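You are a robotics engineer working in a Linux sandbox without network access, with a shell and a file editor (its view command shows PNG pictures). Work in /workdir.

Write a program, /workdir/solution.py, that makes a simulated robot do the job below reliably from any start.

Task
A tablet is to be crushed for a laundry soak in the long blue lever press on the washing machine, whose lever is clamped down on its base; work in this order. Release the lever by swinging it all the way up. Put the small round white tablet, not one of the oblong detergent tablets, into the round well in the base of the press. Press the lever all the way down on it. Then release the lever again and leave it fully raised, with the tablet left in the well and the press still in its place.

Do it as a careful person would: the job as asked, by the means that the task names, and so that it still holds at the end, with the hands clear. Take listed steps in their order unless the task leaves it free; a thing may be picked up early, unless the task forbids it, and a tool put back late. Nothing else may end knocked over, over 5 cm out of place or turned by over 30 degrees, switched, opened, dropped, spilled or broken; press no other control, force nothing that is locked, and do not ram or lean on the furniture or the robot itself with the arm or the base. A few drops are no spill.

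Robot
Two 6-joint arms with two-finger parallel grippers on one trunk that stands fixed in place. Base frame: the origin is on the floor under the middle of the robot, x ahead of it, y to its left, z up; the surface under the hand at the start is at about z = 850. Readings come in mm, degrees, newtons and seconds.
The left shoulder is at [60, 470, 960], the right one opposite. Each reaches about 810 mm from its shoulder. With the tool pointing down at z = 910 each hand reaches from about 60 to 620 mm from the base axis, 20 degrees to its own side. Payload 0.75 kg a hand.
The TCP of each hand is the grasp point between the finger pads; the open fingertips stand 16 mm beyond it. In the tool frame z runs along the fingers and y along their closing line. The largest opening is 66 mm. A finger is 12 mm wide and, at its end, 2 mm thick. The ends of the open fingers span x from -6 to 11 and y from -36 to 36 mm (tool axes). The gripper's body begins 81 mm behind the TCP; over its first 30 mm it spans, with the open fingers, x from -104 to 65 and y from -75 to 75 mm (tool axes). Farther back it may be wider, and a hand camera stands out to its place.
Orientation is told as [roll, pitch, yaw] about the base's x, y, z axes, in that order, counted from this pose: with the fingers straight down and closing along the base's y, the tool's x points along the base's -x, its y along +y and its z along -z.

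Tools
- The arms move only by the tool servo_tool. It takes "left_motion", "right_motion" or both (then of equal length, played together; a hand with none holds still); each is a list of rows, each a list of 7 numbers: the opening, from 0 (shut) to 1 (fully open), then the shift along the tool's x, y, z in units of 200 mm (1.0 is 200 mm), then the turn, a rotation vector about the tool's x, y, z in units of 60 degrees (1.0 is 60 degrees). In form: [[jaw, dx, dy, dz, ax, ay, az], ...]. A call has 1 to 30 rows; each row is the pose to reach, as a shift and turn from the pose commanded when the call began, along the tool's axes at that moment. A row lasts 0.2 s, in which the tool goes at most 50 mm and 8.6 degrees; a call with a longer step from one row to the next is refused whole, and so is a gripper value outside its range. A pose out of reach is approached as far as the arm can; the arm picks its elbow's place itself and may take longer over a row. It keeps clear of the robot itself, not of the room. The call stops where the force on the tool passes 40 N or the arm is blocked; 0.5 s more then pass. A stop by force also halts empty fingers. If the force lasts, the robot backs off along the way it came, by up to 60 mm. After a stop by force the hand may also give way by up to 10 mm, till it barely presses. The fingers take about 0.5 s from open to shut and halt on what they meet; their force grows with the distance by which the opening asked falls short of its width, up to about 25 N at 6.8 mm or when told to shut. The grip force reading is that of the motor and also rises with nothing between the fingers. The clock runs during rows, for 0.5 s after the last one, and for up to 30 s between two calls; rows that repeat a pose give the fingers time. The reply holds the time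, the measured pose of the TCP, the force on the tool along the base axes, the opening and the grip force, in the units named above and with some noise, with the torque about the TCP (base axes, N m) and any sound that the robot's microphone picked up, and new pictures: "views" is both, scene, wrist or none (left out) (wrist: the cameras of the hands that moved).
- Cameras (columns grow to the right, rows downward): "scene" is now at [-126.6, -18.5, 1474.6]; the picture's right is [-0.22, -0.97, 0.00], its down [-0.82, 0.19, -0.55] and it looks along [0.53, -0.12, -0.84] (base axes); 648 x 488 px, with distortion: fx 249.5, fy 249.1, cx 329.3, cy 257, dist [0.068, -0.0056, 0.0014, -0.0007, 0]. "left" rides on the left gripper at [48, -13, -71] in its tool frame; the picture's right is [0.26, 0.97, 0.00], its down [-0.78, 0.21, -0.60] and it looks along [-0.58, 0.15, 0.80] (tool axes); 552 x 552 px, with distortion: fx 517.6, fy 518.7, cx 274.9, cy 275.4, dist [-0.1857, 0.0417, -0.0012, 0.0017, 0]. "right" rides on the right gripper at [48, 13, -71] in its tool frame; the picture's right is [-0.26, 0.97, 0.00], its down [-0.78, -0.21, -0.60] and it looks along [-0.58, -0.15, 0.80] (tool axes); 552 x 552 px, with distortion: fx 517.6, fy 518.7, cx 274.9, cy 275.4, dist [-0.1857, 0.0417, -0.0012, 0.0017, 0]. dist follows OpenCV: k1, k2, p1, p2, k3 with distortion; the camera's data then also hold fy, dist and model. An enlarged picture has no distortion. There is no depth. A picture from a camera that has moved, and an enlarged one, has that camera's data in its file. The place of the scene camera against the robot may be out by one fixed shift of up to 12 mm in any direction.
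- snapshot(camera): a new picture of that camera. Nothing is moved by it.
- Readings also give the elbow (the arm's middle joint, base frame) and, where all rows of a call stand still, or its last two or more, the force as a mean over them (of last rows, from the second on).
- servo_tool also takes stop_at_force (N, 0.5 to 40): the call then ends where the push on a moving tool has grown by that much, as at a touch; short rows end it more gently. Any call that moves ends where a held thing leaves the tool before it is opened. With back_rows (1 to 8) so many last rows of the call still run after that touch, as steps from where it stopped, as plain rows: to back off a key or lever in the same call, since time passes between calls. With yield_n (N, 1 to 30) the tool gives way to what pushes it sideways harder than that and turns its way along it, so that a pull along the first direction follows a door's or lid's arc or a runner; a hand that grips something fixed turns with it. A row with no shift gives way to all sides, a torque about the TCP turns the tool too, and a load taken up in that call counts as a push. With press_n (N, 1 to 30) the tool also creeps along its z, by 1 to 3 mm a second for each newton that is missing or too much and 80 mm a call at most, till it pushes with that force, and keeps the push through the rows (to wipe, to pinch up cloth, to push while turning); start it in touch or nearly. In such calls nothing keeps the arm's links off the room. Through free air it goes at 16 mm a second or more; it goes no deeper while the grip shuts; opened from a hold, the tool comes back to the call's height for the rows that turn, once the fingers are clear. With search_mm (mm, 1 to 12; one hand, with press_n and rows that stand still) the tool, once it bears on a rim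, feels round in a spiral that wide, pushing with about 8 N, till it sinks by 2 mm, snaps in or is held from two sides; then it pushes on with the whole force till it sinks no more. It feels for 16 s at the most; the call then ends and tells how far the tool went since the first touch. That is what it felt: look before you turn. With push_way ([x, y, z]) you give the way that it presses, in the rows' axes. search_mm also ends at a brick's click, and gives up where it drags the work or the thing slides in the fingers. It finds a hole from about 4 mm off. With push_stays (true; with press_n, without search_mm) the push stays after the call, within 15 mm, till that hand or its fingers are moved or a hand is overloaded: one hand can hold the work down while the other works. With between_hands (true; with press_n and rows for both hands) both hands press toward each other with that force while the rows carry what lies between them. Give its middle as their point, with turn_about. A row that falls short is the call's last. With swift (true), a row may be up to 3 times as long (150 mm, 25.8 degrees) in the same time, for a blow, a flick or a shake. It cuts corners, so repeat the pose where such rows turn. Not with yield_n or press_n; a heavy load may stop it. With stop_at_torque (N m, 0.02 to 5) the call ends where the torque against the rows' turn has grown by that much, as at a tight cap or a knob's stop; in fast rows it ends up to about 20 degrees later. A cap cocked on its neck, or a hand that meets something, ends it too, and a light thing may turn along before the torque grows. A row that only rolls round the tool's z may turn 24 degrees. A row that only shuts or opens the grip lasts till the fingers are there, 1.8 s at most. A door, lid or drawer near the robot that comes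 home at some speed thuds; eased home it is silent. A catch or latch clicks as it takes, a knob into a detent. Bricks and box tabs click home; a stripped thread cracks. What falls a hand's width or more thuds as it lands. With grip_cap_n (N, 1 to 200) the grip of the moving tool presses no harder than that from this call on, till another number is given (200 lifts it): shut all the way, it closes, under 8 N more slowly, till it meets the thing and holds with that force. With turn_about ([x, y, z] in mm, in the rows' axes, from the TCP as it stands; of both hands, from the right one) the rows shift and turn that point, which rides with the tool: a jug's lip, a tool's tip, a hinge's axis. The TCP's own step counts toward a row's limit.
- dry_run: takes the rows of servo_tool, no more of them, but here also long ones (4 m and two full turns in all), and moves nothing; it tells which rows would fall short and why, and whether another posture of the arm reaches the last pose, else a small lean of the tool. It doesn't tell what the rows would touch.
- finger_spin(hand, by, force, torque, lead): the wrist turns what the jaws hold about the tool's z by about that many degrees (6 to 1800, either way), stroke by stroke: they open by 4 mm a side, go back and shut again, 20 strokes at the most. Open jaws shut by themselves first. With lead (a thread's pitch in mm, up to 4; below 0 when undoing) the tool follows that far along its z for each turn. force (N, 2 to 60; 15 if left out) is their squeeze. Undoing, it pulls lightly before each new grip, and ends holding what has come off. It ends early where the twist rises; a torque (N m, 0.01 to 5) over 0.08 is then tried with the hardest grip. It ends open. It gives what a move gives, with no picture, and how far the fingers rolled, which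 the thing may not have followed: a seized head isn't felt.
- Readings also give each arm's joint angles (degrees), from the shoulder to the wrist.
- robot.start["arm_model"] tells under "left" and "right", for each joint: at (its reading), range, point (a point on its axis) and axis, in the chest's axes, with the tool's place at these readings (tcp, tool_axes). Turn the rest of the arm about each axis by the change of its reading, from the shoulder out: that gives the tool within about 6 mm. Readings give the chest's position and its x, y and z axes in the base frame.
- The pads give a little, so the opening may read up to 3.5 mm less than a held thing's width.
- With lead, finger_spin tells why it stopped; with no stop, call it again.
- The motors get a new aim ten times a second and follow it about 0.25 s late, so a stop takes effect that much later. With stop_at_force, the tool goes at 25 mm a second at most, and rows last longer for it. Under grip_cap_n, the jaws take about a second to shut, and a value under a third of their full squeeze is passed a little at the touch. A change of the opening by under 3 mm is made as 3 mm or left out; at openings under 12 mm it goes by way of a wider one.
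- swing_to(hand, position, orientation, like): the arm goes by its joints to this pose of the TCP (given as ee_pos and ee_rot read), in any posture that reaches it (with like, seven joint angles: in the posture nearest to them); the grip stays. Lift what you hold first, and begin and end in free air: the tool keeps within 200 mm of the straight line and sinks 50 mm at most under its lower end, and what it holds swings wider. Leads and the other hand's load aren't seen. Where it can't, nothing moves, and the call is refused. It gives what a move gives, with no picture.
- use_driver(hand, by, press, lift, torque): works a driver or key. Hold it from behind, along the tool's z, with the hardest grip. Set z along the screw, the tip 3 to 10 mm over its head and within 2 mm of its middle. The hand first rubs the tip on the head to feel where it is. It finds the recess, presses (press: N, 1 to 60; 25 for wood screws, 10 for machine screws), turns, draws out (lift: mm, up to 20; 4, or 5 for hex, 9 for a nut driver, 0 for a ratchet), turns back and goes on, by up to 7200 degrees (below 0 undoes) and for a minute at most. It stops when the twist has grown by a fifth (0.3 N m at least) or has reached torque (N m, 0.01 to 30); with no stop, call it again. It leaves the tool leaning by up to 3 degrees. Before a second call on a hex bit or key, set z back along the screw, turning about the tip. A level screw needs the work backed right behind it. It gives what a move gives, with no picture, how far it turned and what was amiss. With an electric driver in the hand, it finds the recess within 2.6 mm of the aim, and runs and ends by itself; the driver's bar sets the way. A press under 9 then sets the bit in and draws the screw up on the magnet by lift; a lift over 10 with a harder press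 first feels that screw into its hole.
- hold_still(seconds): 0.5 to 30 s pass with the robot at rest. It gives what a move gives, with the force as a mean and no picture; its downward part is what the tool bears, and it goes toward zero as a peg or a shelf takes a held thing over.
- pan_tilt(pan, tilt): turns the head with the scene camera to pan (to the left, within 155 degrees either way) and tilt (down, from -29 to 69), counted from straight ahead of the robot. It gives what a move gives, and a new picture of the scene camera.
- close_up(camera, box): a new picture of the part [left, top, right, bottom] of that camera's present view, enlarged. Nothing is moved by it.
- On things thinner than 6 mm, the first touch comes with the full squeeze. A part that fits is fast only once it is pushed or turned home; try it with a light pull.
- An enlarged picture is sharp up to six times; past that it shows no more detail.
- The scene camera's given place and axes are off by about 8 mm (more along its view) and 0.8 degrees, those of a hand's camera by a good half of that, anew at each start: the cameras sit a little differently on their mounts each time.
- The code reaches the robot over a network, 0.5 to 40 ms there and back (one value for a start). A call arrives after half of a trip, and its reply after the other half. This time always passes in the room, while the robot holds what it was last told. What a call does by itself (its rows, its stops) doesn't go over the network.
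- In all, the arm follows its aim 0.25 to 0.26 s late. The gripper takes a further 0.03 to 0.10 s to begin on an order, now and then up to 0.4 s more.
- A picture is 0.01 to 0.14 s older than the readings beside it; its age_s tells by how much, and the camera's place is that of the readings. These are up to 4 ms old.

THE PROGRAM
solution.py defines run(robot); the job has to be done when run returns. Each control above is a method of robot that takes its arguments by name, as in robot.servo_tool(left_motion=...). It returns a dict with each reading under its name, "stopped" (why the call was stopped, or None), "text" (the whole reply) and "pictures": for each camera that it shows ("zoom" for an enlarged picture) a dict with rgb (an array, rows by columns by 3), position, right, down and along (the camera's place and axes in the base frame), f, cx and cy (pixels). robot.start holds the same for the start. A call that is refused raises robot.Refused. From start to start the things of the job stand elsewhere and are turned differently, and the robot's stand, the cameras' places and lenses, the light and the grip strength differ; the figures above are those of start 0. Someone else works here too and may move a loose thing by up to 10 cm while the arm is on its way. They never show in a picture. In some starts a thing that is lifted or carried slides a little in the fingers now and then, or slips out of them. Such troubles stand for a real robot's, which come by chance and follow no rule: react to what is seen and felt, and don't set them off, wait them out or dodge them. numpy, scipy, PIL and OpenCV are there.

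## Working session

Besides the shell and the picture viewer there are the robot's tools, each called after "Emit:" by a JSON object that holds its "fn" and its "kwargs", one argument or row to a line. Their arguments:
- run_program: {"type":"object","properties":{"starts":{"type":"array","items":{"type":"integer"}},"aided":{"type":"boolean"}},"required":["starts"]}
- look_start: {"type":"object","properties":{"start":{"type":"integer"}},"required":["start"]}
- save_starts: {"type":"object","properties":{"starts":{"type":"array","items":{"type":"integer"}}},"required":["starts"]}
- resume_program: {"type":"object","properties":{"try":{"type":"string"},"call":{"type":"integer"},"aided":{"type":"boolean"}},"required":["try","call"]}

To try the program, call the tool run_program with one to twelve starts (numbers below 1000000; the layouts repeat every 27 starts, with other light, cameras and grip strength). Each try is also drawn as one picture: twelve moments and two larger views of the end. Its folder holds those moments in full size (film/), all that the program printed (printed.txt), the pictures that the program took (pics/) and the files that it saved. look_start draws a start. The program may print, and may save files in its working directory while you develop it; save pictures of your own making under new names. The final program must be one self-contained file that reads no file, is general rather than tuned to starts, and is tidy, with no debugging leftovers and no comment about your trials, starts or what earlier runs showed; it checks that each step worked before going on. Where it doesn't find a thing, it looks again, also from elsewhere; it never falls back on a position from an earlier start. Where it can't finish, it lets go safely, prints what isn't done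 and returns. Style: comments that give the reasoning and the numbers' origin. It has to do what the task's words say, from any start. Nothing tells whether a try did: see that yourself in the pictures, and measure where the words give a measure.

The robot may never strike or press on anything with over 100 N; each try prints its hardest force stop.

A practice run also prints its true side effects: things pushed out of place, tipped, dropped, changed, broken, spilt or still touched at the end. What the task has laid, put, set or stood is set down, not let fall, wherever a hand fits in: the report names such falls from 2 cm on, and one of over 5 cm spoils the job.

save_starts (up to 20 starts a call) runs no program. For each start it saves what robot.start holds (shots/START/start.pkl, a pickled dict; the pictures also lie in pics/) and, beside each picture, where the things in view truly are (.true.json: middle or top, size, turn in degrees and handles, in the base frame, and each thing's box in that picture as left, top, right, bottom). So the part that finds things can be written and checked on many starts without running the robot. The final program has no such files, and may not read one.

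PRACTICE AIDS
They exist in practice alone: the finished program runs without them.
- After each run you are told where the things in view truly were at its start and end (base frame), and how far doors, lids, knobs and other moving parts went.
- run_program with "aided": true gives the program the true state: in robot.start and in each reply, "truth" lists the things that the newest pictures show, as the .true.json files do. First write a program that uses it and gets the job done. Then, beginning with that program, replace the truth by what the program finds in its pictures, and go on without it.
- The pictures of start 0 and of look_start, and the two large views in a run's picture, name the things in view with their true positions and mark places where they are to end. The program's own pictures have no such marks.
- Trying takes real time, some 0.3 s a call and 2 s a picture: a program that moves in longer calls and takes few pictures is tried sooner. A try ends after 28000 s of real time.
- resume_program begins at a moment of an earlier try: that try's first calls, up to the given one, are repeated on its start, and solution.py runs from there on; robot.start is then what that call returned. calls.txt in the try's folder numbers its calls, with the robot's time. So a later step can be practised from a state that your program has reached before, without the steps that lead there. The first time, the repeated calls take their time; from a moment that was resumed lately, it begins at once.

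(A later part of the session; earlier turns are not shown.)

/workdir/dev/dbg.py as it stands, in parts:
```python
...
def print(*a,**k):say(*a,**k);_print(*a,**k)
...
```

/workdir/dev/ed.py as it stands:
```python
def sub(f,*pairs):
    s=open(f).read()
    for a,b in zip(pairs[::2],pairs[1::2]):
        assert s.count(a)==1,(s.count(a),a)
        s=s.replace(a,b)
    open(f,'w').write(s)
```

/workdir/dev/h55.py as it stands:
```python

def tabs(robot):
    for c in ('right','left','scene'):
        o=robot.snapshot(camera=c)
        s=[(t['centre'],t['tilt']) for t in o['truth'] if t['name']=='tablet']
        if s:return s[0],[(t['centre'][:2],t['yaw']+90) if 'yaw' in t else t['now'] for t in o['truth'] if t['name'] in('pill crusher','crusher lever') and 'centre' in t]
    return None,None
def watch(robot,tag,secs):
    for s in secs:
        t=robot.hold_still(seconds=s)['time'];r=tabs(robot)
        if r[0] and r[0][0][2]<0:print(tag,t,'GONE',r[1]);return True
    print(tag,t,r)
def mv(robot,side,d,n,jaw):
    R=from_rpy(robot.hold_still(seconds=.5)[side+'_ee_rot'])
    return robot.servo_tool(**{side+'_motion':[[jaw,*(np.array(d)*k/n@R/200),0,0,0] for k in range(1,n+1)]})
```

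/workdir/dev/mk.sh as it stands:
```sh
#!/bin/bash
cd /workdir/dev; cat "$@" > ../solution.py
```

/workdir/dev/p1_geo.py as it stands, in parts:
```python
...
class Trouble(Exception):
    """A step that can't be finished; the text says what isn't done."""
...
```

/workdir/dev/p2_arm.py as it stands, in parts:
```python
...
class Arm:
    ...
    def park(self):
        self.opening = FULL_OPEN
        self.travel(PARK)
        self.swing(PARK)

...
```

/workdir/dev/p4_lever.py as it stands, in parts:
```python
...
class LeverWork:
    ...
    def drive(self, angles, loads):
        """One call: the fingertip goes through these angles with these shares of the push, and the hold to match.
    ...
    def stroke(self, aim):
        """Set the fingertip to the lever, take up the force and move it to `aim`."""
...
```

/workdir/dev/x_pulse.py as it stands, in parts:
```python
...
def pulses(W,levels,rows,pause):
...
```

Emit:
{"fn": "resume_program", "kwargs": {
  "try": "092_start24",
  "call": 107,
  "aided": true
}}

```text
start 24: the program crashed; ended at 279 s after 142 calls; force stops 0; side effects: none; picture: runs/120_start24/film.png
truly, at the start (base frame, mm): crusher lever middle [380.0, 0.0, 885.0], turned to 0.0 degrees (shut -100.0, open 0.0); tablet middle [373.0, -120.0, 879.0], turned 90.0 degrees; pill crusher top [413.0, 0.0, 863.0], turned -90.0 degrees; gall soap bar middle [373.0, -120.0, 863.0], turned 90.0 degrees; pill crusher middle [383.0, 0.0, 872.0], turned -90.0 degrees; button middle [393.0, 100.0, 852.0], turned 90.0 degrees; bottle cap middle [643.0, 20.0, 1063.0], turned -90.0 degrees; dosing cup middle [543.0, 140.0, 880.0], turned 90.0 degrees; washing machine program dial middle [299.0, -65.0, 776.0], turned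 to -0.0 degrees (shut 0.0, open 315.0); washing machine soap drawer middle [390.0, 116.0, 770.0], slid to 0.0 (shut 0.0, open 200.0); sponge middle [500.0, -280.0, 866.0]; washing machine power button middle [307.0, -220.0, 760.0], slid to -0.0 (shut 0.0, open 2.0); laundry liquid bottle middle [643.0, 20.0, 959.0], turned -90.0 degrees
truly, at the end (base frame, mm): crusher lever middle [387.0, -4.0, 894.0], turned to -6.1 degrees (shut -100.0, open 0.0); pill crusher top [419.0, -5.0, 863.0], turned -92.0 degrees; button middle [393.0, 100.0, 852.0], turned 90.0 degrees; pill crusher middle [389.0, -4.0, 872.0], turned -92.0 degrees; dosing cup middle [543.0, 140.0, 880.0], turned 90.0 degrees; gall soap bar middle [375.0, -118.0, 863.0], turned 90.0 degrees; washing machine program dial middle [299.0, -65.0, 776.0], turned to -0.0 degrees (shut 0.0, open 315.0); washing machine soap drawer middle [390.0, 116.0, 770.0], slid to 0.0 (shut 0.0, open 200.0); laundry liquid bottle middle [643.0, 20.0, 959.0], turned -90.0 degrees; bottle cap middle [643.0, 20.0, 1063.0], turned -90.0 degrees; cleaning cloth middle [468.0, 402.0, 853.0], its own corners [[579.0, 288.0, 854.0], [584.0, 505.0, 853.0], [364.0, 512.0, 854.0], [359.0, 294.0, 853.0]], 100% lying open; sponge middle [500.0, -280.0, 866.0]; face cloth middle [727.0, 402.0, 853.0], its own corners [[827.0, 299.0, 853.0], [832.0, 496.0, 854.0], [634.0, 502.0, 854.0], [628.0, 305.0, 854.0]], 100% lying open
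truly, parts that move: crusher lever turns from -100 (shut) to 0 (open) degrees: 0 at the start, -100 to 0 on the way, -6.1 at the end; washing machine program dial turns from 0 (shut) to 315 (open) degrees: -0 at the start, -0 to -0 on the way, -0 at the end; washing machine soap drawer slides from 0 (shut) to 200 (open) mm: 0 at the start, 0 to 0 on the way, 0 at the end; washing machine power button slides from 0 (shut) to 2 (open) mm: -0 at the start, -0 to -0 on the way, -0 at the end; tumble dryer start button slides from 0 (shut) to 2 (open) mm: -0 at the start, -0 to -0 on the way, -0 at the end; washing machine start button slides from 0 (shut) to 2 (open) mm: -0 at the start, -0 to -0 on the way, -0 at the end; washer tap turns from 0 (shut) to 90 (open) degrees: 90 at the start, 90 to 90 on the way, 90 at the end; spray bottle trigger turns from 0 (shut) to 20 (open) degrees: -0 at the start, -0 to -0 on the way, -0 at the end
contact 9.94 free -0.15 f2524 L-8.7 T[411.0, 0.0, 869.0]/3 L-8.7 P387,-2/0
 e1.5 n2 L-9.0 
    test felt 9.96 L-8.6 T? 
 e2 n2 L-9.0 
    test felt 8.14 L-6.7 T? 
Traceback (most recent call last):
  File "solution.py", line 1486, in run
    print(pulses(W,[1.5,2,2.5,3,3.5,4,4.5,5,6],[2]*9,True))
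          ~~~~~~^^^^^^^^^^^^^^^^^^^^^^^^^^^^^^^^^^^^^^^^^^
  File "solution.py", line 1482, in pulses
    work.drive(np.linspace(c,-free-3,8),np.ones(8));print('home',round(W.angle,2),lev(robot),heard(W.right));work.ease_off()
    ~~~~~~~~~~^^^^^^^^^^^^^^^^^^^^^^^^^^^^^^^^^^^^^
  File "solution.py", line 995, in drive
    ahead = hand.pivot(self.aimed, self.tip, self.contact(angle, rot, gap=4 * (load == 0)), level)
  File "solution.py", line 262, in pivot
    check(np.linalg.norm(miss) < 3, "the lever is out of reach")
    ~~~~~^^^^^^^^^^^^^^^^^^^^^^^^^^^^^^^^^^^^^^^^^^^^^^^^^^^^^^^
  File "solution.py", line 28, in check
    raise Slip(complaint)
<run_path>.Slip: the lever is out of reach
```

```bash
cd /workdir/dev; python3 - <<'EOF'
from ed import sub
sub('x_pulse.py','''work.drive(np.linspace(c,-free-3,8),np.ones(8));print''','''work.stroke(-free-3);print''')
EOF
cat > e70.py <<'EOF'
def press_down(W):
    print(pulses(W,[1,1.5,2,2.5,3,3.5,4,4.5,5,6],[2]*10,PAUSE))
    W.left.park()
    if not PAUSE:raise Trouble('end')
PAUSE=True
EOF
./mk.sh p1_geo.py p2_arm.py p3_press.py p4_lever.py p5_tablet.py p6_main.py dbg.py h55.py x_pulse.py e70.py
```

```text
(no output)
```

Emit:
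{"fn": "run_program", "kwargs": {
  "starts": [35,36,37,38,39,40],
  "aided": true
}}

```text
start 35: the program ran to its end; ended at 583 s after 436 calls; force stops 0; side effects: none; picture: runs/121_start35/film.png
truly, at the start (base frame, mm): crusher lever middle [487.0, 3.0, 885.0], turned to 0.0 degrees (shut -100.0, open 0.0); tablet middle [480.0, -117.0, 879.0], turned 90.0 degrees; pill crusher top [520.0, 3.0, 863.0], turned -90.0 degrees; gall soap bar middle [480.0, -117.0, 863.0], turned 90.0 degrees; button middle [500.0, 103.0, 852.0], turned 90.0 degrees; pill crusher middle [490.0, 3.0, 872.0], turned -90.0 degrees; washing machine program dial middle [349.0, -115.0, 776.0], turned to -0.0 degrees (shut 0.0, open 315.0); tumble dryer start button middle [337.0, 255.0, 760.0], slid to -0.0 (shut 0.0, open 2.0); washing machine soap drawer middle [440.0, 66.0, 770.0], slid to 0.0 (shut 0.0, open 200.0); washing machine power button middle [357.0, -270.0, 760.0], slid to -0.0 (shut 0.0, open 2.0)
truly, at the end (base frame, mm): crusher lever middle [584.0, 14.0, 968.0], turned to -100.0 degrees (shut -100.0, open 0.0); pill crusher top [520.0, 6.0, 863.0], turned -83.0 degrees; sponge middle [550.0, -330.0, 866.0]; cleaning cloth middle [518.0, 352.0, 853.0], its own corners [[629.0, 238.0, 854.0], [634.0, 455.0, 853.0], [414.0, 462.0, 854.0], [409.0, 244.0, 853.0]], 100% lying open; gall soap bar middle [481.0, -115.0, 863.0], turned 90.0 degrees; button middle [500.0, 103.0, 852.0], turned 90.0 degrees; dosing cup middle [650.0, 143.0, 880.0], turned 90.0 degrees; washing machine power button middle [357.0, -270.0, 760.0], slid to -0.0 (shut 0.0, open 2.0); washing machine start button middle [357.0, -375.0, 760.0], slid to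 -0.0 (shut 0.0, open 2.0); tumble dryer start button middle [337.0, 255.0, 760.0], slid to -0.0 (shut 0.0, open 2.0); tumble dryer power button middle [337.0, 360.0, 760.0], slid to -0.0 (shut 0.0, open 2.0); pill crusher middle [491.0, 3.0, 872.0], turned -83.0 degrees; washing machine program dial middle [349.0, -115.0, 776.0], turned to -0.0 degrees (shut 0.0, open 315.0); bottle cap middle [750.0, 23.0, 1063.0], turned -90.0 degrees
truly, parts that move: crusher lever turns from -100 (shut) to 0 (open) degrees: 0 at the start, -100 to 0 on the way, -100 at the end; washing machine program dial turns from 0 (shut) to 315 (open) degrees: -0 at the start, -0 to -0 on the way, -0 at the end; tumble dryer start button slides from 0 (shut) to 2 (open) mm: -0 at the start, -0 to -0 on the way, -0 at the end; washing machine soap drawer slides from 0 (shut) to 200 (open) mm: 0 at the start, 0 to 0 on the way, 0 at the end; washing machine power button slides from 0 (shut) to 2 (open) mm: -0 at the start, -0 to -0 on the way, -0 at the end; tumble dryer power button slides from 0 (shut) to 2 (open) mm: -0 at the start, -0 to -0 on the way, -0 at the end; tumble dryer program dial turns from 0 (shut) to 315 (open) degrees: -0 at the start, -0 to -0 on the way, -0 at the end; washing machine start button slides from 0 (shut) to 2 (open) mm: -0 at the start, -0 to -0 on the way, -0 at the end
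contact 8.83 free 0.29 f3185 L-8.5 T[509.0, 6.0, 869.0]/3 L-8.5 P487,4/4
 e1 n2 L-8.7 
    test felt 8.47 L-8.1 T[509.0, 6.0, 869.0]/4 
 e1.5 n2 L-8.7 
    test felt 7.16 L-6.7 T[-24666.0, 40740.0, -99997.0]/0 
home 0.43 0.0 
powder
the tablet isn't seen in the well; looking again
the tablet isn't seen in the well; looking again
the tablet isn't seen in the well; looking again
the tablet isn't seen in the well; looking again
the tablet isn't seen in the well; looking again
the tablet isn't seen in the well; looking again
Stopped, as the tablet isn't seen in the well. Not done: see that the tablet has stayed in the well.

start 36: the program ran to its end; ended at 658 s after 523 calls; force stops 0; side effects: none; picture: runs/121_start36/film.png
truly, at the start (base frame, mm): crusher lever middle [453.0, 0.0, 885.0], turned to 0.0 degrees (shut -100.0, open 0.0); tablet middle [446.0, -120.0, 879.0], turned 90.0 degrees; pill crusher top [486.0, 0.0, 863.0], turned -90.0 degrees; gall soap bar middle [446.0, -120.0, 863.0], turned 90.0 degrees; button middle [466.0, 100.0, 852.0], turned 90.0 degrees; pill crusher middle [456.0, 0.0, 872.0], turned -90.0 degrees; washing machine program dial middle [349.0, -65.0, 776.0], turned to -0.0 degrees (shut 0.0, open 315.0); washing machine power button middle [357.0, -220.0, 760.0], slid to -0.0 (shut 0.0, open 2.0); washing machine soap drawer middle [440.0, 116.0, 770.0], slid to 0.0 (shut 0.0, open 200.0); sponge middle [550.0, -280.0, 866.0]; dosing cup middle [616.0, 140.0, 880.0], turned 90.0 degrees
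truly, at the end (base frame, mm): crusher lever middle [549.0, 7.0, 968.0], turned to -100.0 degrees (shut -100.0, open 0.0); pill crusher top [485.0, 3.0, 863.0], turned -87.0 degrees; sponge middle [550.0, -280.0, 866.0]; cleaning cloth middle [518.0, 402.0, 853.0], its own corners [[629.0, 288.0, 854.0], [634.0, 505.0, 853.0], [414.0, 512.0, 854.0], [409.0, 294.0, 853.0]], 100% lying open; gall soap bar middle [446.0, -118.0, 863.0], turned 90.0 degrees; button middle [466.0, 100.0, 852.0], turned 90.0 degrees; dosing cup middle [616.0, 140.0, 880.0], turned 90.0 degrees; spray bottle trigger middle [822.0, -263.0, 1075.0], turned to -0.0 degrees (shut 0.0, open 20.0); bottle cap middle [716.0, 20.0, 1063.0], turned -90.0 degrees; detergent tablet middle [715.0, -230.0, 861.0], turned 102.0 degrees; pill crusher middle [455.0, 2.0, 872.0], turned -87.0 degrees; washing machine soap drawer middle [440.0, 116.0, 770.0], slid to 0.0 (shut 0.0, open 200.0); detergent tablet middle [715.0, -170.0, 861.0], turned 108.0 degrees; tablet tub middle [736.0, -200.0, 872.0], turned 90.0 degrees
truly, parts that move: crusher lever turns from -100 (shut) to 0 (open) degrees: 0 at the start, -100 to 0 on the way, -100 at the end; washing machine program dial turns from 0 (shut) to 315 (open) degrees: -0 at the start, -0 to -0 on the way, -0 at the end; washing machine power button slides from 0 (shut) to 2 (open) mm: -0 at the start, -0 to -0 on the way, -0 at the end; washing machine soap drawer slides from 0 (shut) to 200 (open) mm: 0 at the start, 0 to 0 on the way, 0 at the end; tumble dryer start button slides from 0 (shut) to 2 (open) mm: -0 at the start, -0 to -0 on the way, -0 at the end; washing machine start button slides from 0 (shut) to 2 (open) mm: -0 at the start,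 -0 to -0 on the way, -0 at the end; spray bottle trigger turns from 0 (shut) to 20 (open) degrees: -0 at the start, -0 to -0 on the way, -0 at the end; washer tap turns from 0 (shut) to 90 (open) degrees: 90 at the start, 90 to 90 on the way, 90 at the end
contact 10.32 free -0.91 f2845 L-9.0 T[480.0, 6.0, 869.0]/2 L-9.0 P456,4/1
 e1 n2 L-9.0 
    test felt 10.33 L-8.8 T[479.0, 6.0, 869.0]/2 
 e1.5 n2 L-9.0 
    test felt 10.21 L-8.7 T[479.0, 4.0, 869.0]/2 
 e2 n2 L-8.9 
    test felt 10.29 L-8.7 T[480.0, 3.0, 869.0]/2 
 e2.5 n2 L-8.9 
    test felt 10.16 L-8.7 T[480.0, 2.0, 869.0]/1 
 e3 n2 L-8.8 
    test felt 10.02 L-8.5 T[481.0, 1.0, 869.0]/2 
 e3.5 n2 L-8.7 
    test felt 9.00 L-7.4 T[-24666.0, 40790.0, -99997.0]/0 
home 1.88 0.0 
powder
the tablet isn't seen in the well; looking again
the tablet isn't seen in the well; looking again
the tablet isn't seen in the well; looking again
the tablet isn't seen in the well; looking again
the tablet isn't seen in the well; looking again
the tablet isn't seen in the well; looking again
Stopped, as the tablet isn't seen in the well. Not done: see that the tablet has stayed in the well.

start 37: the program ran to its end; ended at 603 s after 443 calls; force stops 0; side effects: none; picture: runs/121_start37/film.png
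truly, at the start (base frame, mm): crusher lever middle [437.0, -26.0, 885.0], turned to 0.0 degrees (shut -100.0, open 0.0); tablet middle [430.0, -146.0, 879.0], turned 90.0 degrees; pill crusher top [470.0, -26.0, 863.0], turned -90.0 degrees; gall soap bar middle [430.0, -146.0, 863.0], turned 90.0 degrees; button middle [450.0, 74.0, 852.0], turned 90.0 degrees; pill crusher middle [440.0, -26.0, 872.0], turned -90.0 degrees; washing machine program dial middle [299.0, -65.0, 776.0], turned to -0.0 degrees (shut 0.0, open 315.0); sponge middle [500.0, -280.0, 866.0]; washing machine soap drawer middle [390.0, 116.0, 770.0], slid to 0.0 (shut 0.0, open 200.0); washing machine power button middle [307.0, -220.0, 760.0], slid to -0.0 (shut 0.0, open 2.0); dosing cup middle [600.0, 114.0, 880.0], turned 90.0 degrees; tumble dryer start button middle [287.0, 305.0, 760.0], slid to -0.0 (shut 0.0, open 2.0); washing machine start button middle [307.0, -325.0, 760.0], slid to -0.0 (shut 0.0, open 2.0); bottle cap middle [700.0, -6.0, 1063.0], turned -90.0 degrees
truly, at the end (base frame, mm): crusher lever middle [534.0, -23.0, 968.0], turned to -100.0 degrees (shut -100.0, open 0.0); pill crusher top [471.0, -24.0, 863.0], turned -89.0 degrees; sponge middle [500.0, -280.0, 866.0]; cleaning cloth middle [468.0, 402.0, 853.0], its own corners [[579.0, 288.0, 854.0], [584.0, 505.0, 853.0], [364.0, 512.0, 854.0], [359.0, 294.0, 853.0]], 100% lying open; gall soap bar middle [431.0, -146.0, 863.0], turned 90.0 degrees; dosing cup middle [600.0, 114.0, 880.0], turned 90.0 degrees; button middle [450.0, 74.0, 852.0], turned 90.0 degrees; spray bottle trigger middle [807.0, -289.0, 1075.0], turned to -0.0 degrees (shut 0.0, open 20.0); detergent tablet middle [699.0, -256.0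, 861.0], turned 102.0 degrees; pill crusher middle [441.0, -25.0, 872.0], turned -89.0 degrees; bottle cap middle [700.0, -6.0, 1063.0], turned -90.0 degrees; detergent tablet middle [699.0, -196.0, 861.0], turned 108.0 degrees; tablet tub middle [720.0, -226.0, 872.0], turned 90.0 degrees; spray bottle middle [800.0, -326.0, 985.0], turned -100.0 degrees; washing machine soap drawer middle [390.0, 116.0, 770.0], slid to 0.0 (shut 0.0, open 200.0); detergent tablet middle [741.0, -256.0, 861.0], turned 90.0 degrees
truly, parts that move: crusher lever turns from -100 (shut) to 0 (open) degrees: 0 at the start, -100 to 0 on the way, -100 at the end; washing machine program dial turns from 0 (shut) to 315 (open) degrees: -0 at the start, -0 to -0 on the way, -0 at the end; washing machine soap drawer slides from 0 (shut) to 200 (open) mm: 0 at the start, 0 to 0 on the way, 0 at the end; washing machine power button slides from 0 (shut) to 2 (open) mm: -0 at the start, -0 to -0 on the way, -0 at the end; tumble dryer start button slides from 0 (shut) to 2 (open) mm: -0 at the start, -0 to -0 on the way, -0 at the end; washing machine start button slides from 0 (shut) to 2 (open) mm: -0 at the start, -0 to -0 on the way, -0 at the end; tumble dryer power button slides from 0 (shut) to 2 (open) mm: -0 at the start, -0 to -0 on the way, -0 at the end; spray bottle trigger turns from 0 (shut) to 20 (open) degrees: -0 at the start, -0 to -0 on the way, -0 at the end
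contact 10.41 free -0.43 f2577 L-9.0 T[466.0, -24.0, 869.0]/1 L-9.0 P442,-25/0
 e1 n2 L-9.1 
    test felt 10.40 L-8.9 T[466.0, -25.0, 869.0]/2 
 e1.5 n2 L-9.0 
    test felt 10.28 L-8.7 T[466.0, -26.0, 869.0]/2 
 e2 n2 L-9.0 
    test felt 9.02 L-7.5 T[-24700.0, 40800.0, -99997.0]/0 
home 2.22 0.0 
powder
the tablet isn't seen in the well; looking again
the tablet isn't seen in the well; looking again
the tablet isn't seen in the well; looking again
the tablet isn't seen in the well; looking again
the tablet isn't seen in the well; looking again
the tablet isn't seen in the well; looking again
Stopped, as the tablet isn't seen in the well. Not done: see that the tablet has stayed in the well.

start 38: the program ran to its end; ended at 937 s after 797 calls; force stops 0; side effects: none; picture: runs/121_start38/film.png
truly, at the start (base frame, mm): crusher lever middle [382.0, 0.0, 885.0], turned to 0.0 degrees (shut -100.0, open 0.0); tablet middle [375.0, -120.0, 879.0], turned 90.0 degrees; pill crusher top [415.0, 0.0, 863.0], turned -90.0 degrees; gall soap bar middle [375.0, -120.0, 863.0], turned 90.0 degrees; button middle [395.0, 100.0, 852.0], turned 90.0 degrees; pill crusher middle [385.0, 0.0, 872.0], turned -90.0 degrees; washing machine program dial middle [299.0, -65.0, 776.0], turned to -0.0 degrees (shut 0.0, open 315.0); bottle cap middle [645.0, 20.0, 1063.0], turned -90.0 degrees; dosing cup middle [545.0, 140.0, 880.0], turned 90.0 degrees; washing machine soap drawer middle [390.0, 116.0, 770.0], slid to 0.0 (shut 0.0, open 200.0); sponge middle [500.0, -280.0, 866.0]; washing machine power button middle [307.0, -220.0, 760.0], slid to -0.0 (shut 0.0, open 2.0); laundry liquid bottle middle [645.0, 20.0, 959.0], turned -90.0 degrees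; tumble dryer start button middle [287.0, 305.0, 760.0], slid to -0.0 (shut 0.0, open 2.0); washing machine start button middle [307.0, -325.0, 760.0], slid to -0.0 (shut 0.0, open 2.0)
truly, at the end (base frame, mm): crusher lever middle [478.0, -1.0, 968.0], turned to -100.0 degrees (shut -100.0, open 0.0); pill crusher top [414.0, 0.0, 863.0], turned -90.0 degrees; sponge middle [500.0, -280.0, 866.0]; cleaning cloth middle [468.0, 402.0, 853.0], its own corners [[579.0, 288.0, 854.0], [584.0, 505.0, 853.0], [364.0, 512.0, 854.0], [359.0, 294.0, 853.0]], 100% lying open; spray bottle trigger middle [751.0, -263.0, 1075.0], turned to -0.0 degrees (shut 0.0, open 20.0); dosing cup middle [545.0, 140.0, 880.0], turned 90.0 degrees; gall soap bar middle [375.0, -117.0, 863.0], turned 90.0 degrees; button middle [395.0, 100.0, 852.0], turned 90.0 degrees; bottle cap middle [645.0, 20.0, 1063.0], turned -90.0 degrees; detergent tablet middle [644.0, -230.0, 861.0], turned 102.0 degrees; spray bottle middle [744.0, -300.0, 985.0], turned -100.0 degrees; detergent tablet middle [644.0, -170.0, 861.0], turned 108.0 degrees; tablet tub middle [665.0, -200.0, 872.0], turned 90.0 degrees; detergent tablet middle [686.0, -230.0, 861.0], turned 90.0 degrees; washing machine start button middle [307.0, -325.0, 760.0], slid to -0.0 (shut 0.0, open 2.0); laundry liquid bottle middle [645.0, 20.0, 959.0], turned -90.0 degrees
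truly, parts that move: crusher lever turns from -100 (shut) to 0 (open) degrees: 0 at the start, -100 to 0 on the way, -100 at the end; washing machine program dial turns from 0 (shut) to 315 (open) degrees: -0 at the start, -0 to -0 on the way, -0 at the end; washing machine soap drawer slides from 0 (shut) to 200 (open) mm: 0 at the start, 0 to 0 on the way, 0 at the end; washing machine power button slides from 0 (shut) to 2 (open) mm: -0 at the start, -0 to -0 on the way, -0 at the end; tumble dryer start button slides from 0 (shut) to 2 (open) mm: -0 at the start, -0 to -0 on the way, -0 at the end; washing machine start button slides from 0 (shut) to 2 (open) mm: -0 at the start, -0 to -0 on the way, -0 at the end; tumble dryer power button slides from 0 (shut) to 2 (open) mm: -0 at the start, -0 to -0 on the way, -0 at the end; spray bottle trigger turns from 0 (shut) to 20 (open) degrees: -0 at the start, -0 to -0 on the way, -0 at the end
contact 9.50 free -0.02 f1879 L-8.6 T[411.0, 0.0, 869.0]/3 L-8.6 P389,0/0
 e1 n2 L-8.8 
    test felt 9.41 L-8.4 T[411.0, -1.0, 869.0]/3 
 e1.5 n2 L-8.8 
    test felt 8.36 L-7.3 T[-24700.0, 40800.0, -99997.0]/0 
the lever is out of reach; looking again
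contact 3.61 free -2.58 f1500 L-3.1 T? L-3.1 P390,-3/-2
 e1 n2 L-2.7 
    test felt 4.70 L-1.7 T? 
 e1.5 n2 L-1.3 
    test felt 4.67 L0.0 T? 
 e2 n2 L0.0 
    test felt 4.57 L0.0 T? 
 e2.5 n2 L0.0 
    test felt 3.72 L0.0 T? 
 e3 n2 L0.0 
    test felt 3.80 L0.0 T? 
 e3.5 n2 L0.0 
    test felt 4.50 L0.0 T? 
 e4 n2 L0.0 
    test felt 4.63 L0.0 T? 
 e4.5 n2 L0.0 
    test felt 4.52 L0.0 T? 
 e5 n2 L0.0 
    test felt 3.21 L0.0 T? 
 e6 n2 L0.0 
    test felt 3.39 L0.0 T? 
None
the tablet isn't seen in the well; looking again
the tablet isn't seen in the well; looking again
the tablet isn't seen in the well; looking again
the tablet isn't seen in the well; looking again
the tablet isn't seen in the well; looking again
the tablet isn't seen in the well; looking again
Stopped, as the tablet isn't seen in the well. Not done: see that the tablet has stayed in the well.

start 39: the program ran to its end; ended at 609 s after 524 calls; force stops 1, the hardest at 40 N; side effects: tablet broken; picture: runs/121_start39/film.png
truly, at the start (base frame, mm): crusher lever middle [471.0, 0.0, 885.0], turned to 0.0 degrees (shut -100.0, open 0.0); tablet middle [464.0, -120.0, 879.0], turned 90.0 degrees; pill crusher top [504.0, 0.0, 863.0], turned -90.0 degrees; gall soap bar middle [464.0, -120.0, 863.0], turned 90.0 degrees; button middle [484.0, 100.0, 852.0], turned 90.0 degrees; pill crusher middle [474.0, 0.0, 872.0], turned -90.0 degrees; washing machine program dial middle [299.0, -65.0, 776.0], turned to -0.0 degrees (shut 0.0, open 315.0); sponge middle [500.0, -280.0, 866.0]; washing machine soap drawer middle [390.0, 116.0, 770.0], slid to 0.0 (shut 0.0, open 200.0); washing machine power button middle [307.0, -220.0, 760.0], slid to -0.0 (shut 0.0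, open 2.0); tumble dryer start button middle [287.0, 305.0, 760.0], slid to -0.0 (shut 0.0, open 2.0); washing machine start button middle [307.0, -325.0, 760.0], slid to -0.0 (shut 0.0, open 2.0)
truly, at the end (base frame, mm): crusher lever middle [570.0, 5.0, 968.0], turned to -100.0 degrees (shut -100.0, open 0.0); tablet middle [-10700.0, 58800.0, -59997.0], turned 95.0 degrees; pill crusher top [506.0, 4.0, 863.0], turned -89.0 degrees; sponge middle [500.0, -280.0, 866.0]; cleaning cloth middle [468.0, 402.0, 853.0], its own corners [[579.0, 288.0, 854.0], [584.0, 505.0, 853.0], [364.0, 512.0, 854.0], [359.0, 294.0, 853.0]], 100% lying open; gall soap bar middle [464.0, -116.0, 863.0], turned 90.0 degrees; button middle [484.0, 100.0, 852.0], turned 90.0 degrees; dosing cup middle [634.0, 140.0, 880.0], turned 90.0 degrees; washing machine start button middle [307.0, -325.0, 760.0], slid to -0.0 (shut 0.0, open 2.0); tumble dryer start button middle [287.0, 305.0, 760.0], slid to -0.0 (shut 0.0, open 2.0); washing machine power button middle [307.0, -220.0, 760.0], slid to -0.0 (shut 0.0, open 2.0); spray bottle trigger middle [840.0, -263.0, 1075.0], turned to -0.0 degrees (shut 0.0, open 20.0); pill crusher middle [476.0, 3.0, 872.0], turned -89.0 degrees; bottle cap middle [734.0, 20.0, 1063.0], turned -90.0 degrees; tumble dryer power button middle [287.0, 410.0, 760.0], slid to -0.0 (shut 0.0, open 2.0); washing machine soap drawer middle [390.0, 116.0, 770.0], slid to 0.0 (shut 0.0, open 200.0)
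truly, parts that move: crusher lever turns from -100 (shut) to 0 (open) degrees: 0 at the start, -100 to 0 on the way, -100 at the end; washing machine program dial turns from 0 (shut) to 315 (open) degrees: -0 at the start, -0 to -0 on the way, -0 at the end; washing machine soap drawer slides from 0 (shut) to 200 (open) mm: 0 at the start, 0 to 0 on the way, 0 at the end; washing machine power button slides from 0 (shut) to 2 (open) mm: -0 at the start, -0 to -0 on the way, -0 at the end; tumble dryer start button slides from 0 (shut) to 2 (open) mm: -0 at the start, -0 to -0 on the way, -0 at the end; washing machine start button slides from 0 (shut) to 2 (open) mm: -0 at the start, -0 to -0 on the way, -0 at the end; tumble dryer power button slides from 0 (shut) to 2 (open) mm: -0 at the start, -0 to -0 on the way, -0 at the end; spray bottle trigger turns from 0 (shut) to 20 (open) degrees: -0 at the start, -0 to -0 on the way, -0 at the end
contact 9.53 free -0.17 f1500 L-8.6 T[499.0, 1.0, 869.0]/2 L-8.6 P477,1/0
 e1 n2 L-8.9 
    test felt 9.66 L-8.6 T[498.0, 3.0, 869.0]/2 
 e1.5 n2 L-8.9 
    test felt 9.38 L-8.4 T[496.0, 3.0, 869.0]/3 
 e2 n2 L-8.8 
    test felt 9.27 L-8.3 T[496.0, 2.0, 869.0]/3 
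 e2.5 n2 L-8.7 
    test felt 9.34 L-8.4 T[496.0, 1.0, 869.0]/2 
 e3 n2 L-8.6 
    test felt 9.31 L-8.3 T[495.0, 2.0, 869.0]/2 
 e3.5 n2 L-8.5 
    test felt 9.27 L-8.3 T[493.0, 2.0, 869.0]/2 
 e4 n2 L-8.4 
    test felt 9.13 L-8.2 T[492.0, 2.0, 869.0]/2 
 e4.5 n2 L-8.4 
    test felt 9.08 L-8.2 T[491.0, 3.0, 869.0]/2 
 e5 n2 L-8.3 
    test felt 9.04 L-8.1 T[491.0, 2.0, 869.0]/2 
 e6 n2 L-10.7 
    test felt 9.92 L-9.1 T[-10700.0, 58800.0, -59997.0]/4 
None
Done: the tablet has been pressed and lies in the well, and the lever is fully raised.

start 40: the program ran to its end; ended at 649 s after 553 calls; force stops 0; side effects: none; picture: runs/121_start40/film.png
truly, at the start (base frame, mm): crusher lever middle [448.0, 0.0, 885.0], turned to 0.0 degrees (shut -100.0, open 0.0); tablet middle [441.0, -120.0, 879.0], turned 90.0 degrees; pill crusher top [481.0, 0.0, 863.0], turned -90.0 degrees; gall soap bar middle [441.0, -120.0, 863.0], turned 90.0 degrees; button middle [461.0, 100.0, 852.0], turned 90.0 degrees; pill crusher middle [451.0, 0.0, 872.0], turned -90.0 degrees; washing machine program dial middle [349.0, -65.0, 776.0], turned to -0.0 degrees (shut 0.0, open 315.0); washing machine power button middle [357.0, -220.0, 760.0], slid to -0.0 (shut 0.0, open 2.0); washing machine soap drawer middle [440.0, 116.0, 770.0], slid to 0.0 (shut 0.0, open 200.0); sponge middle [550.0, -280.0, 866.0]; dosing cup middle [611.0, 140.0, 880.0], turned 90.0 degrees; tumble dryer start button middle [337.0, 305.0, 760.0], slid to -0.0 (shut 0.0, open 2.0)
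truly, at the end (base frame, mm): crusher lever middle [546.0, -1.0, 968.0], turned to -100.0 degrees (shut -100.0, open 0.0); tablet middle [470.0, -2.0, 869.0], turned 96.0 degrees; pill crusher top [483.0, -1.0, 863.0], turned -91.0 degrees; sponge middle [550.0, -280.0, 866.0]; cleaning cloth middle [518.0, 402.0, 853.0], its own corners [[629.0, 288.0, 854.0], [634.0, 505.0, 853.0], [414.0, 512.0, 854.0], [409.0, 294.0, 853.0]], 100% lying open; gall soap bar middle [443.0, -120.0, 863.0], turned 90.0 degrees; button middle [461.0, 100.0, 852.0], turned 90.0 degrees; dosing cup middle [611.0, 140.0, 880.0], turned 90.0 degrees; spray bottle trigger middle [817.0, -263.0, 1075.0], turned to -0.0 degrees (shut 0.0, open 20.0); washing machine start button middle [357.0, -325.0, 760.0], slid to -0.0 (shut 0.0, open 2.0); washing machine power button middle [357.0, -220.0, 760.0], slid to -0.0 (shut 0.0, open 2.0); bottle cap middle [711.0, 20.0, 1063.0], turned -90.0 degrees; detergent tablet middle [710.0, -230.0, 861.0], turned 102.0 degrees; pill crusher middle [453.0, 0.0, 872.0], turned -91.0 degrees; washing machine soap drawer middle [440.0, 116.0, 770.0], slid to 0.0 (shut 0.0, open 200.0); detergent tablet middle [710.0, -170.0, 861.0], turned 108.0 degrees
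truly, parts that move: crusher lever turns from -100 (shut) to 0 (open) degrees: 0 at the start, -100 to 0 on the way, -100 at the end; washing machine program dial turns from 0 (shut) to 315 (open) degrees: -0 at the start, -0 to -0 on the way, -0 at the end; washing machine power button slides from 0 (shut) to 2 (open) mm: -0 at the start, -0 to -0 on the way, -0 at the end; washing machine soap drawer slides from 0 (shut) to 200 (open) mm: 0 at the start, 0 to 0 on the way, 0 at the end; tumble dryer start button slides from 0 (shut) to 2 (open) mm: -0 at the start, -0 to -0 on the way, -0 at the end; tumble dryer power button slides from 0 (shut) to 2 (open) mm: -0 at the start, -0 to -0 on the way, -0 at the end; washing machine start button slides from 0 (shut) to 2 (open) mm: -0 at the start, -0 to -0 on the way, -0 at the end; spray bottle trigger turns from 0 (shut) to 20 (open) degrees: -0 at the start, -0 to -0 on the way, -0 at the end
contact 8.98 free -0.08 f1585 L-8.4 T[478.0, -2.0, 869.0]/3 L-8.4 P455,-1/1
 e1 n2 L-8.8 
    test felt 8.96 L-8.3 T[478.0, -5.0, 869.0]/3 
 e1.5 n2 L-8.6 
    test felt 8.75 L-8.1 T[478.0, -5.0, 869.0]/4 
 e2 n2 L-8.6 
    test felt 9.08 L-8.4 T[478.0, -6.0, 869.0]/2 
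 e2.5 n2 L-8.5 
    test felt 8.80 L-8.1 T[478.0, -6.0, 869.0]/3 
 e3 n2 L-8.5 
    test felt 8.73 L-8.1 T[477.0, -6.0, 869.0]/3 
 e3.5 n2 L-8.4 
    test felt 8.79 L-8.1 T[478.0, -8.0, 869.0]/2 
 e4 n2 L-8.3 
    test felt 8.64 L-8.0 T[477.0, -7.0, 869.0]/2 
 e4.5 n2 L-8.3 
    test felt 8.55 L-7.9 T[476.0, -7.0, 869.0]/3 
 e5 n2 L-8.2 
    test felt 8.71 L-8.0 T[476.0, -6.0, 869.0]/2 
 e6 n2 L-8.2 
    test felt 8.50 L-7.8 T[476.0, -7.0, 869.0]/2 
None
Done: the tablet has been pressed and lies in the well, and the lever is fully raised.
```

```bash
cd /workdir; ls; ls dev; wc -l dev/p*.py dev/x_pulse.py dev/e70.py dev/h55.py dev/dbg.py; ls runs | tail -20
```

```text
dev
lg.sh
mont.py
pics
runs
shots
solution.py
start0
tab.py
V.pkl
V3.pkl
an10.py
an11.py
an12.py
an13.py
an14.py
an15.py
an16.py
an17.py
an18.py
an19.py
an20.py
an21.py
an22.py
an23.py
an24.py
an25.py
an26.py
an27.py
an28.py
an3.py
an31.py
an32.py
an33.py
an34.py
an4.py
an5.py
an6.py
an7.py
an8.py
an9.py
base.py
cal1.py
cal2.py
cal3.py
coll.py
dbg.py
e1.py
e10.py
e11.py
e12.py
e13.py
e13f.py
e14.py
e15.py
e16.py
e17.py
e18.py
e19.py
e2.py
e20.py
e21.py
e22.py
e23.py
e24.py
e25.py
e26.py
e27.py
e28.py
e29.py
e3.py
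e30.py
e31.py
e32.py
e33.py
e34.py
e35.py
e36.py
e37.py
e38.py
e39.py
e4.py
e40.py
e41.py
e42.py
e43.py
e44.py
e45.py
e46.py
e47.py
e48.py
e49.py
e5.py
e50.py
e51.py
e52.py
e53.py
e54.py
e55.py
e56.py
e57.py
e58.py
e59.py
e6.py
e60.py
e61.py
e62.py
e63.py
e64.py
e65.py
e66.py
e67.py
e68.py
e69.py
e7.py
e70.py
e8.py
e9.py
ed.py
fake.py
fing.py
fing2.py
h55.py
kin.py
mk.sh
off.py
p1_geo.py
p2_arm.py
p3_press.py
p3_v1.py
p4_hook.py
p4_lever.py
p4_old.py
p4_old2.py
p4_old3.py
p4_pinch.py
p4_spanner.py
p4_v1.py
p4_v2.py
p4_v3.py
p5_tablet.py
p5_v1.py
p5_v2.py
p5_v3.py
p5_v4.py
p6_main.py
p6_v1.py
p6_v2.py
p6_v3.py
reach.py
setup12.py
t_app.py
t_draw.py
t_look.py
t_plan.py
t_reach.py
t_rough.py
t_rough2.py
t_tab.py
t_tab2.py
vis0.py
x_pulse.py
   122 dev/p1_geo.py
   295 dev/p2_arm.py
   354 dev/p3_press.py
   318 dev/p3_v1.py
   187 dev/p4_hook.py
   294 dev/p4_lever.py
    83 dev/p4_old.py
   251 dev/p4_old2.py
   268 dev/p4_old3.py
   278 dev/p4_pinch.py
   245 dev/p4_spanner.py
   190 dev/p4_v1.py
   261 dev/p4_v2.py
   280 dev/p4_v3.py
   244 dev/p5_tablet.py
   130 dev/p5_v1.py
   196 dev/p5_v2.py
   246 dev/p5_v3.py
   244 dev/p5_v4.py
    59 dev/p6_main.py
    47 dev/p6_v1.py
    70 dev/p6_v2.py
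    75 dev/p6_v3.py
    34 dev/x_pulse.py
     5 dev/e70.py
    15 dev/h55.py
    66 dev/dbg.py
  4857 total
107_start33
108_start24
109_start24
110_start33
111_start24
112_start24
113_start34
114_start24
115_start24
116_start24
117_start24
118_start24
119_start24
120_start24
121_start35
121_start36
121_start37
121_start38
121_start39
121_start40
```

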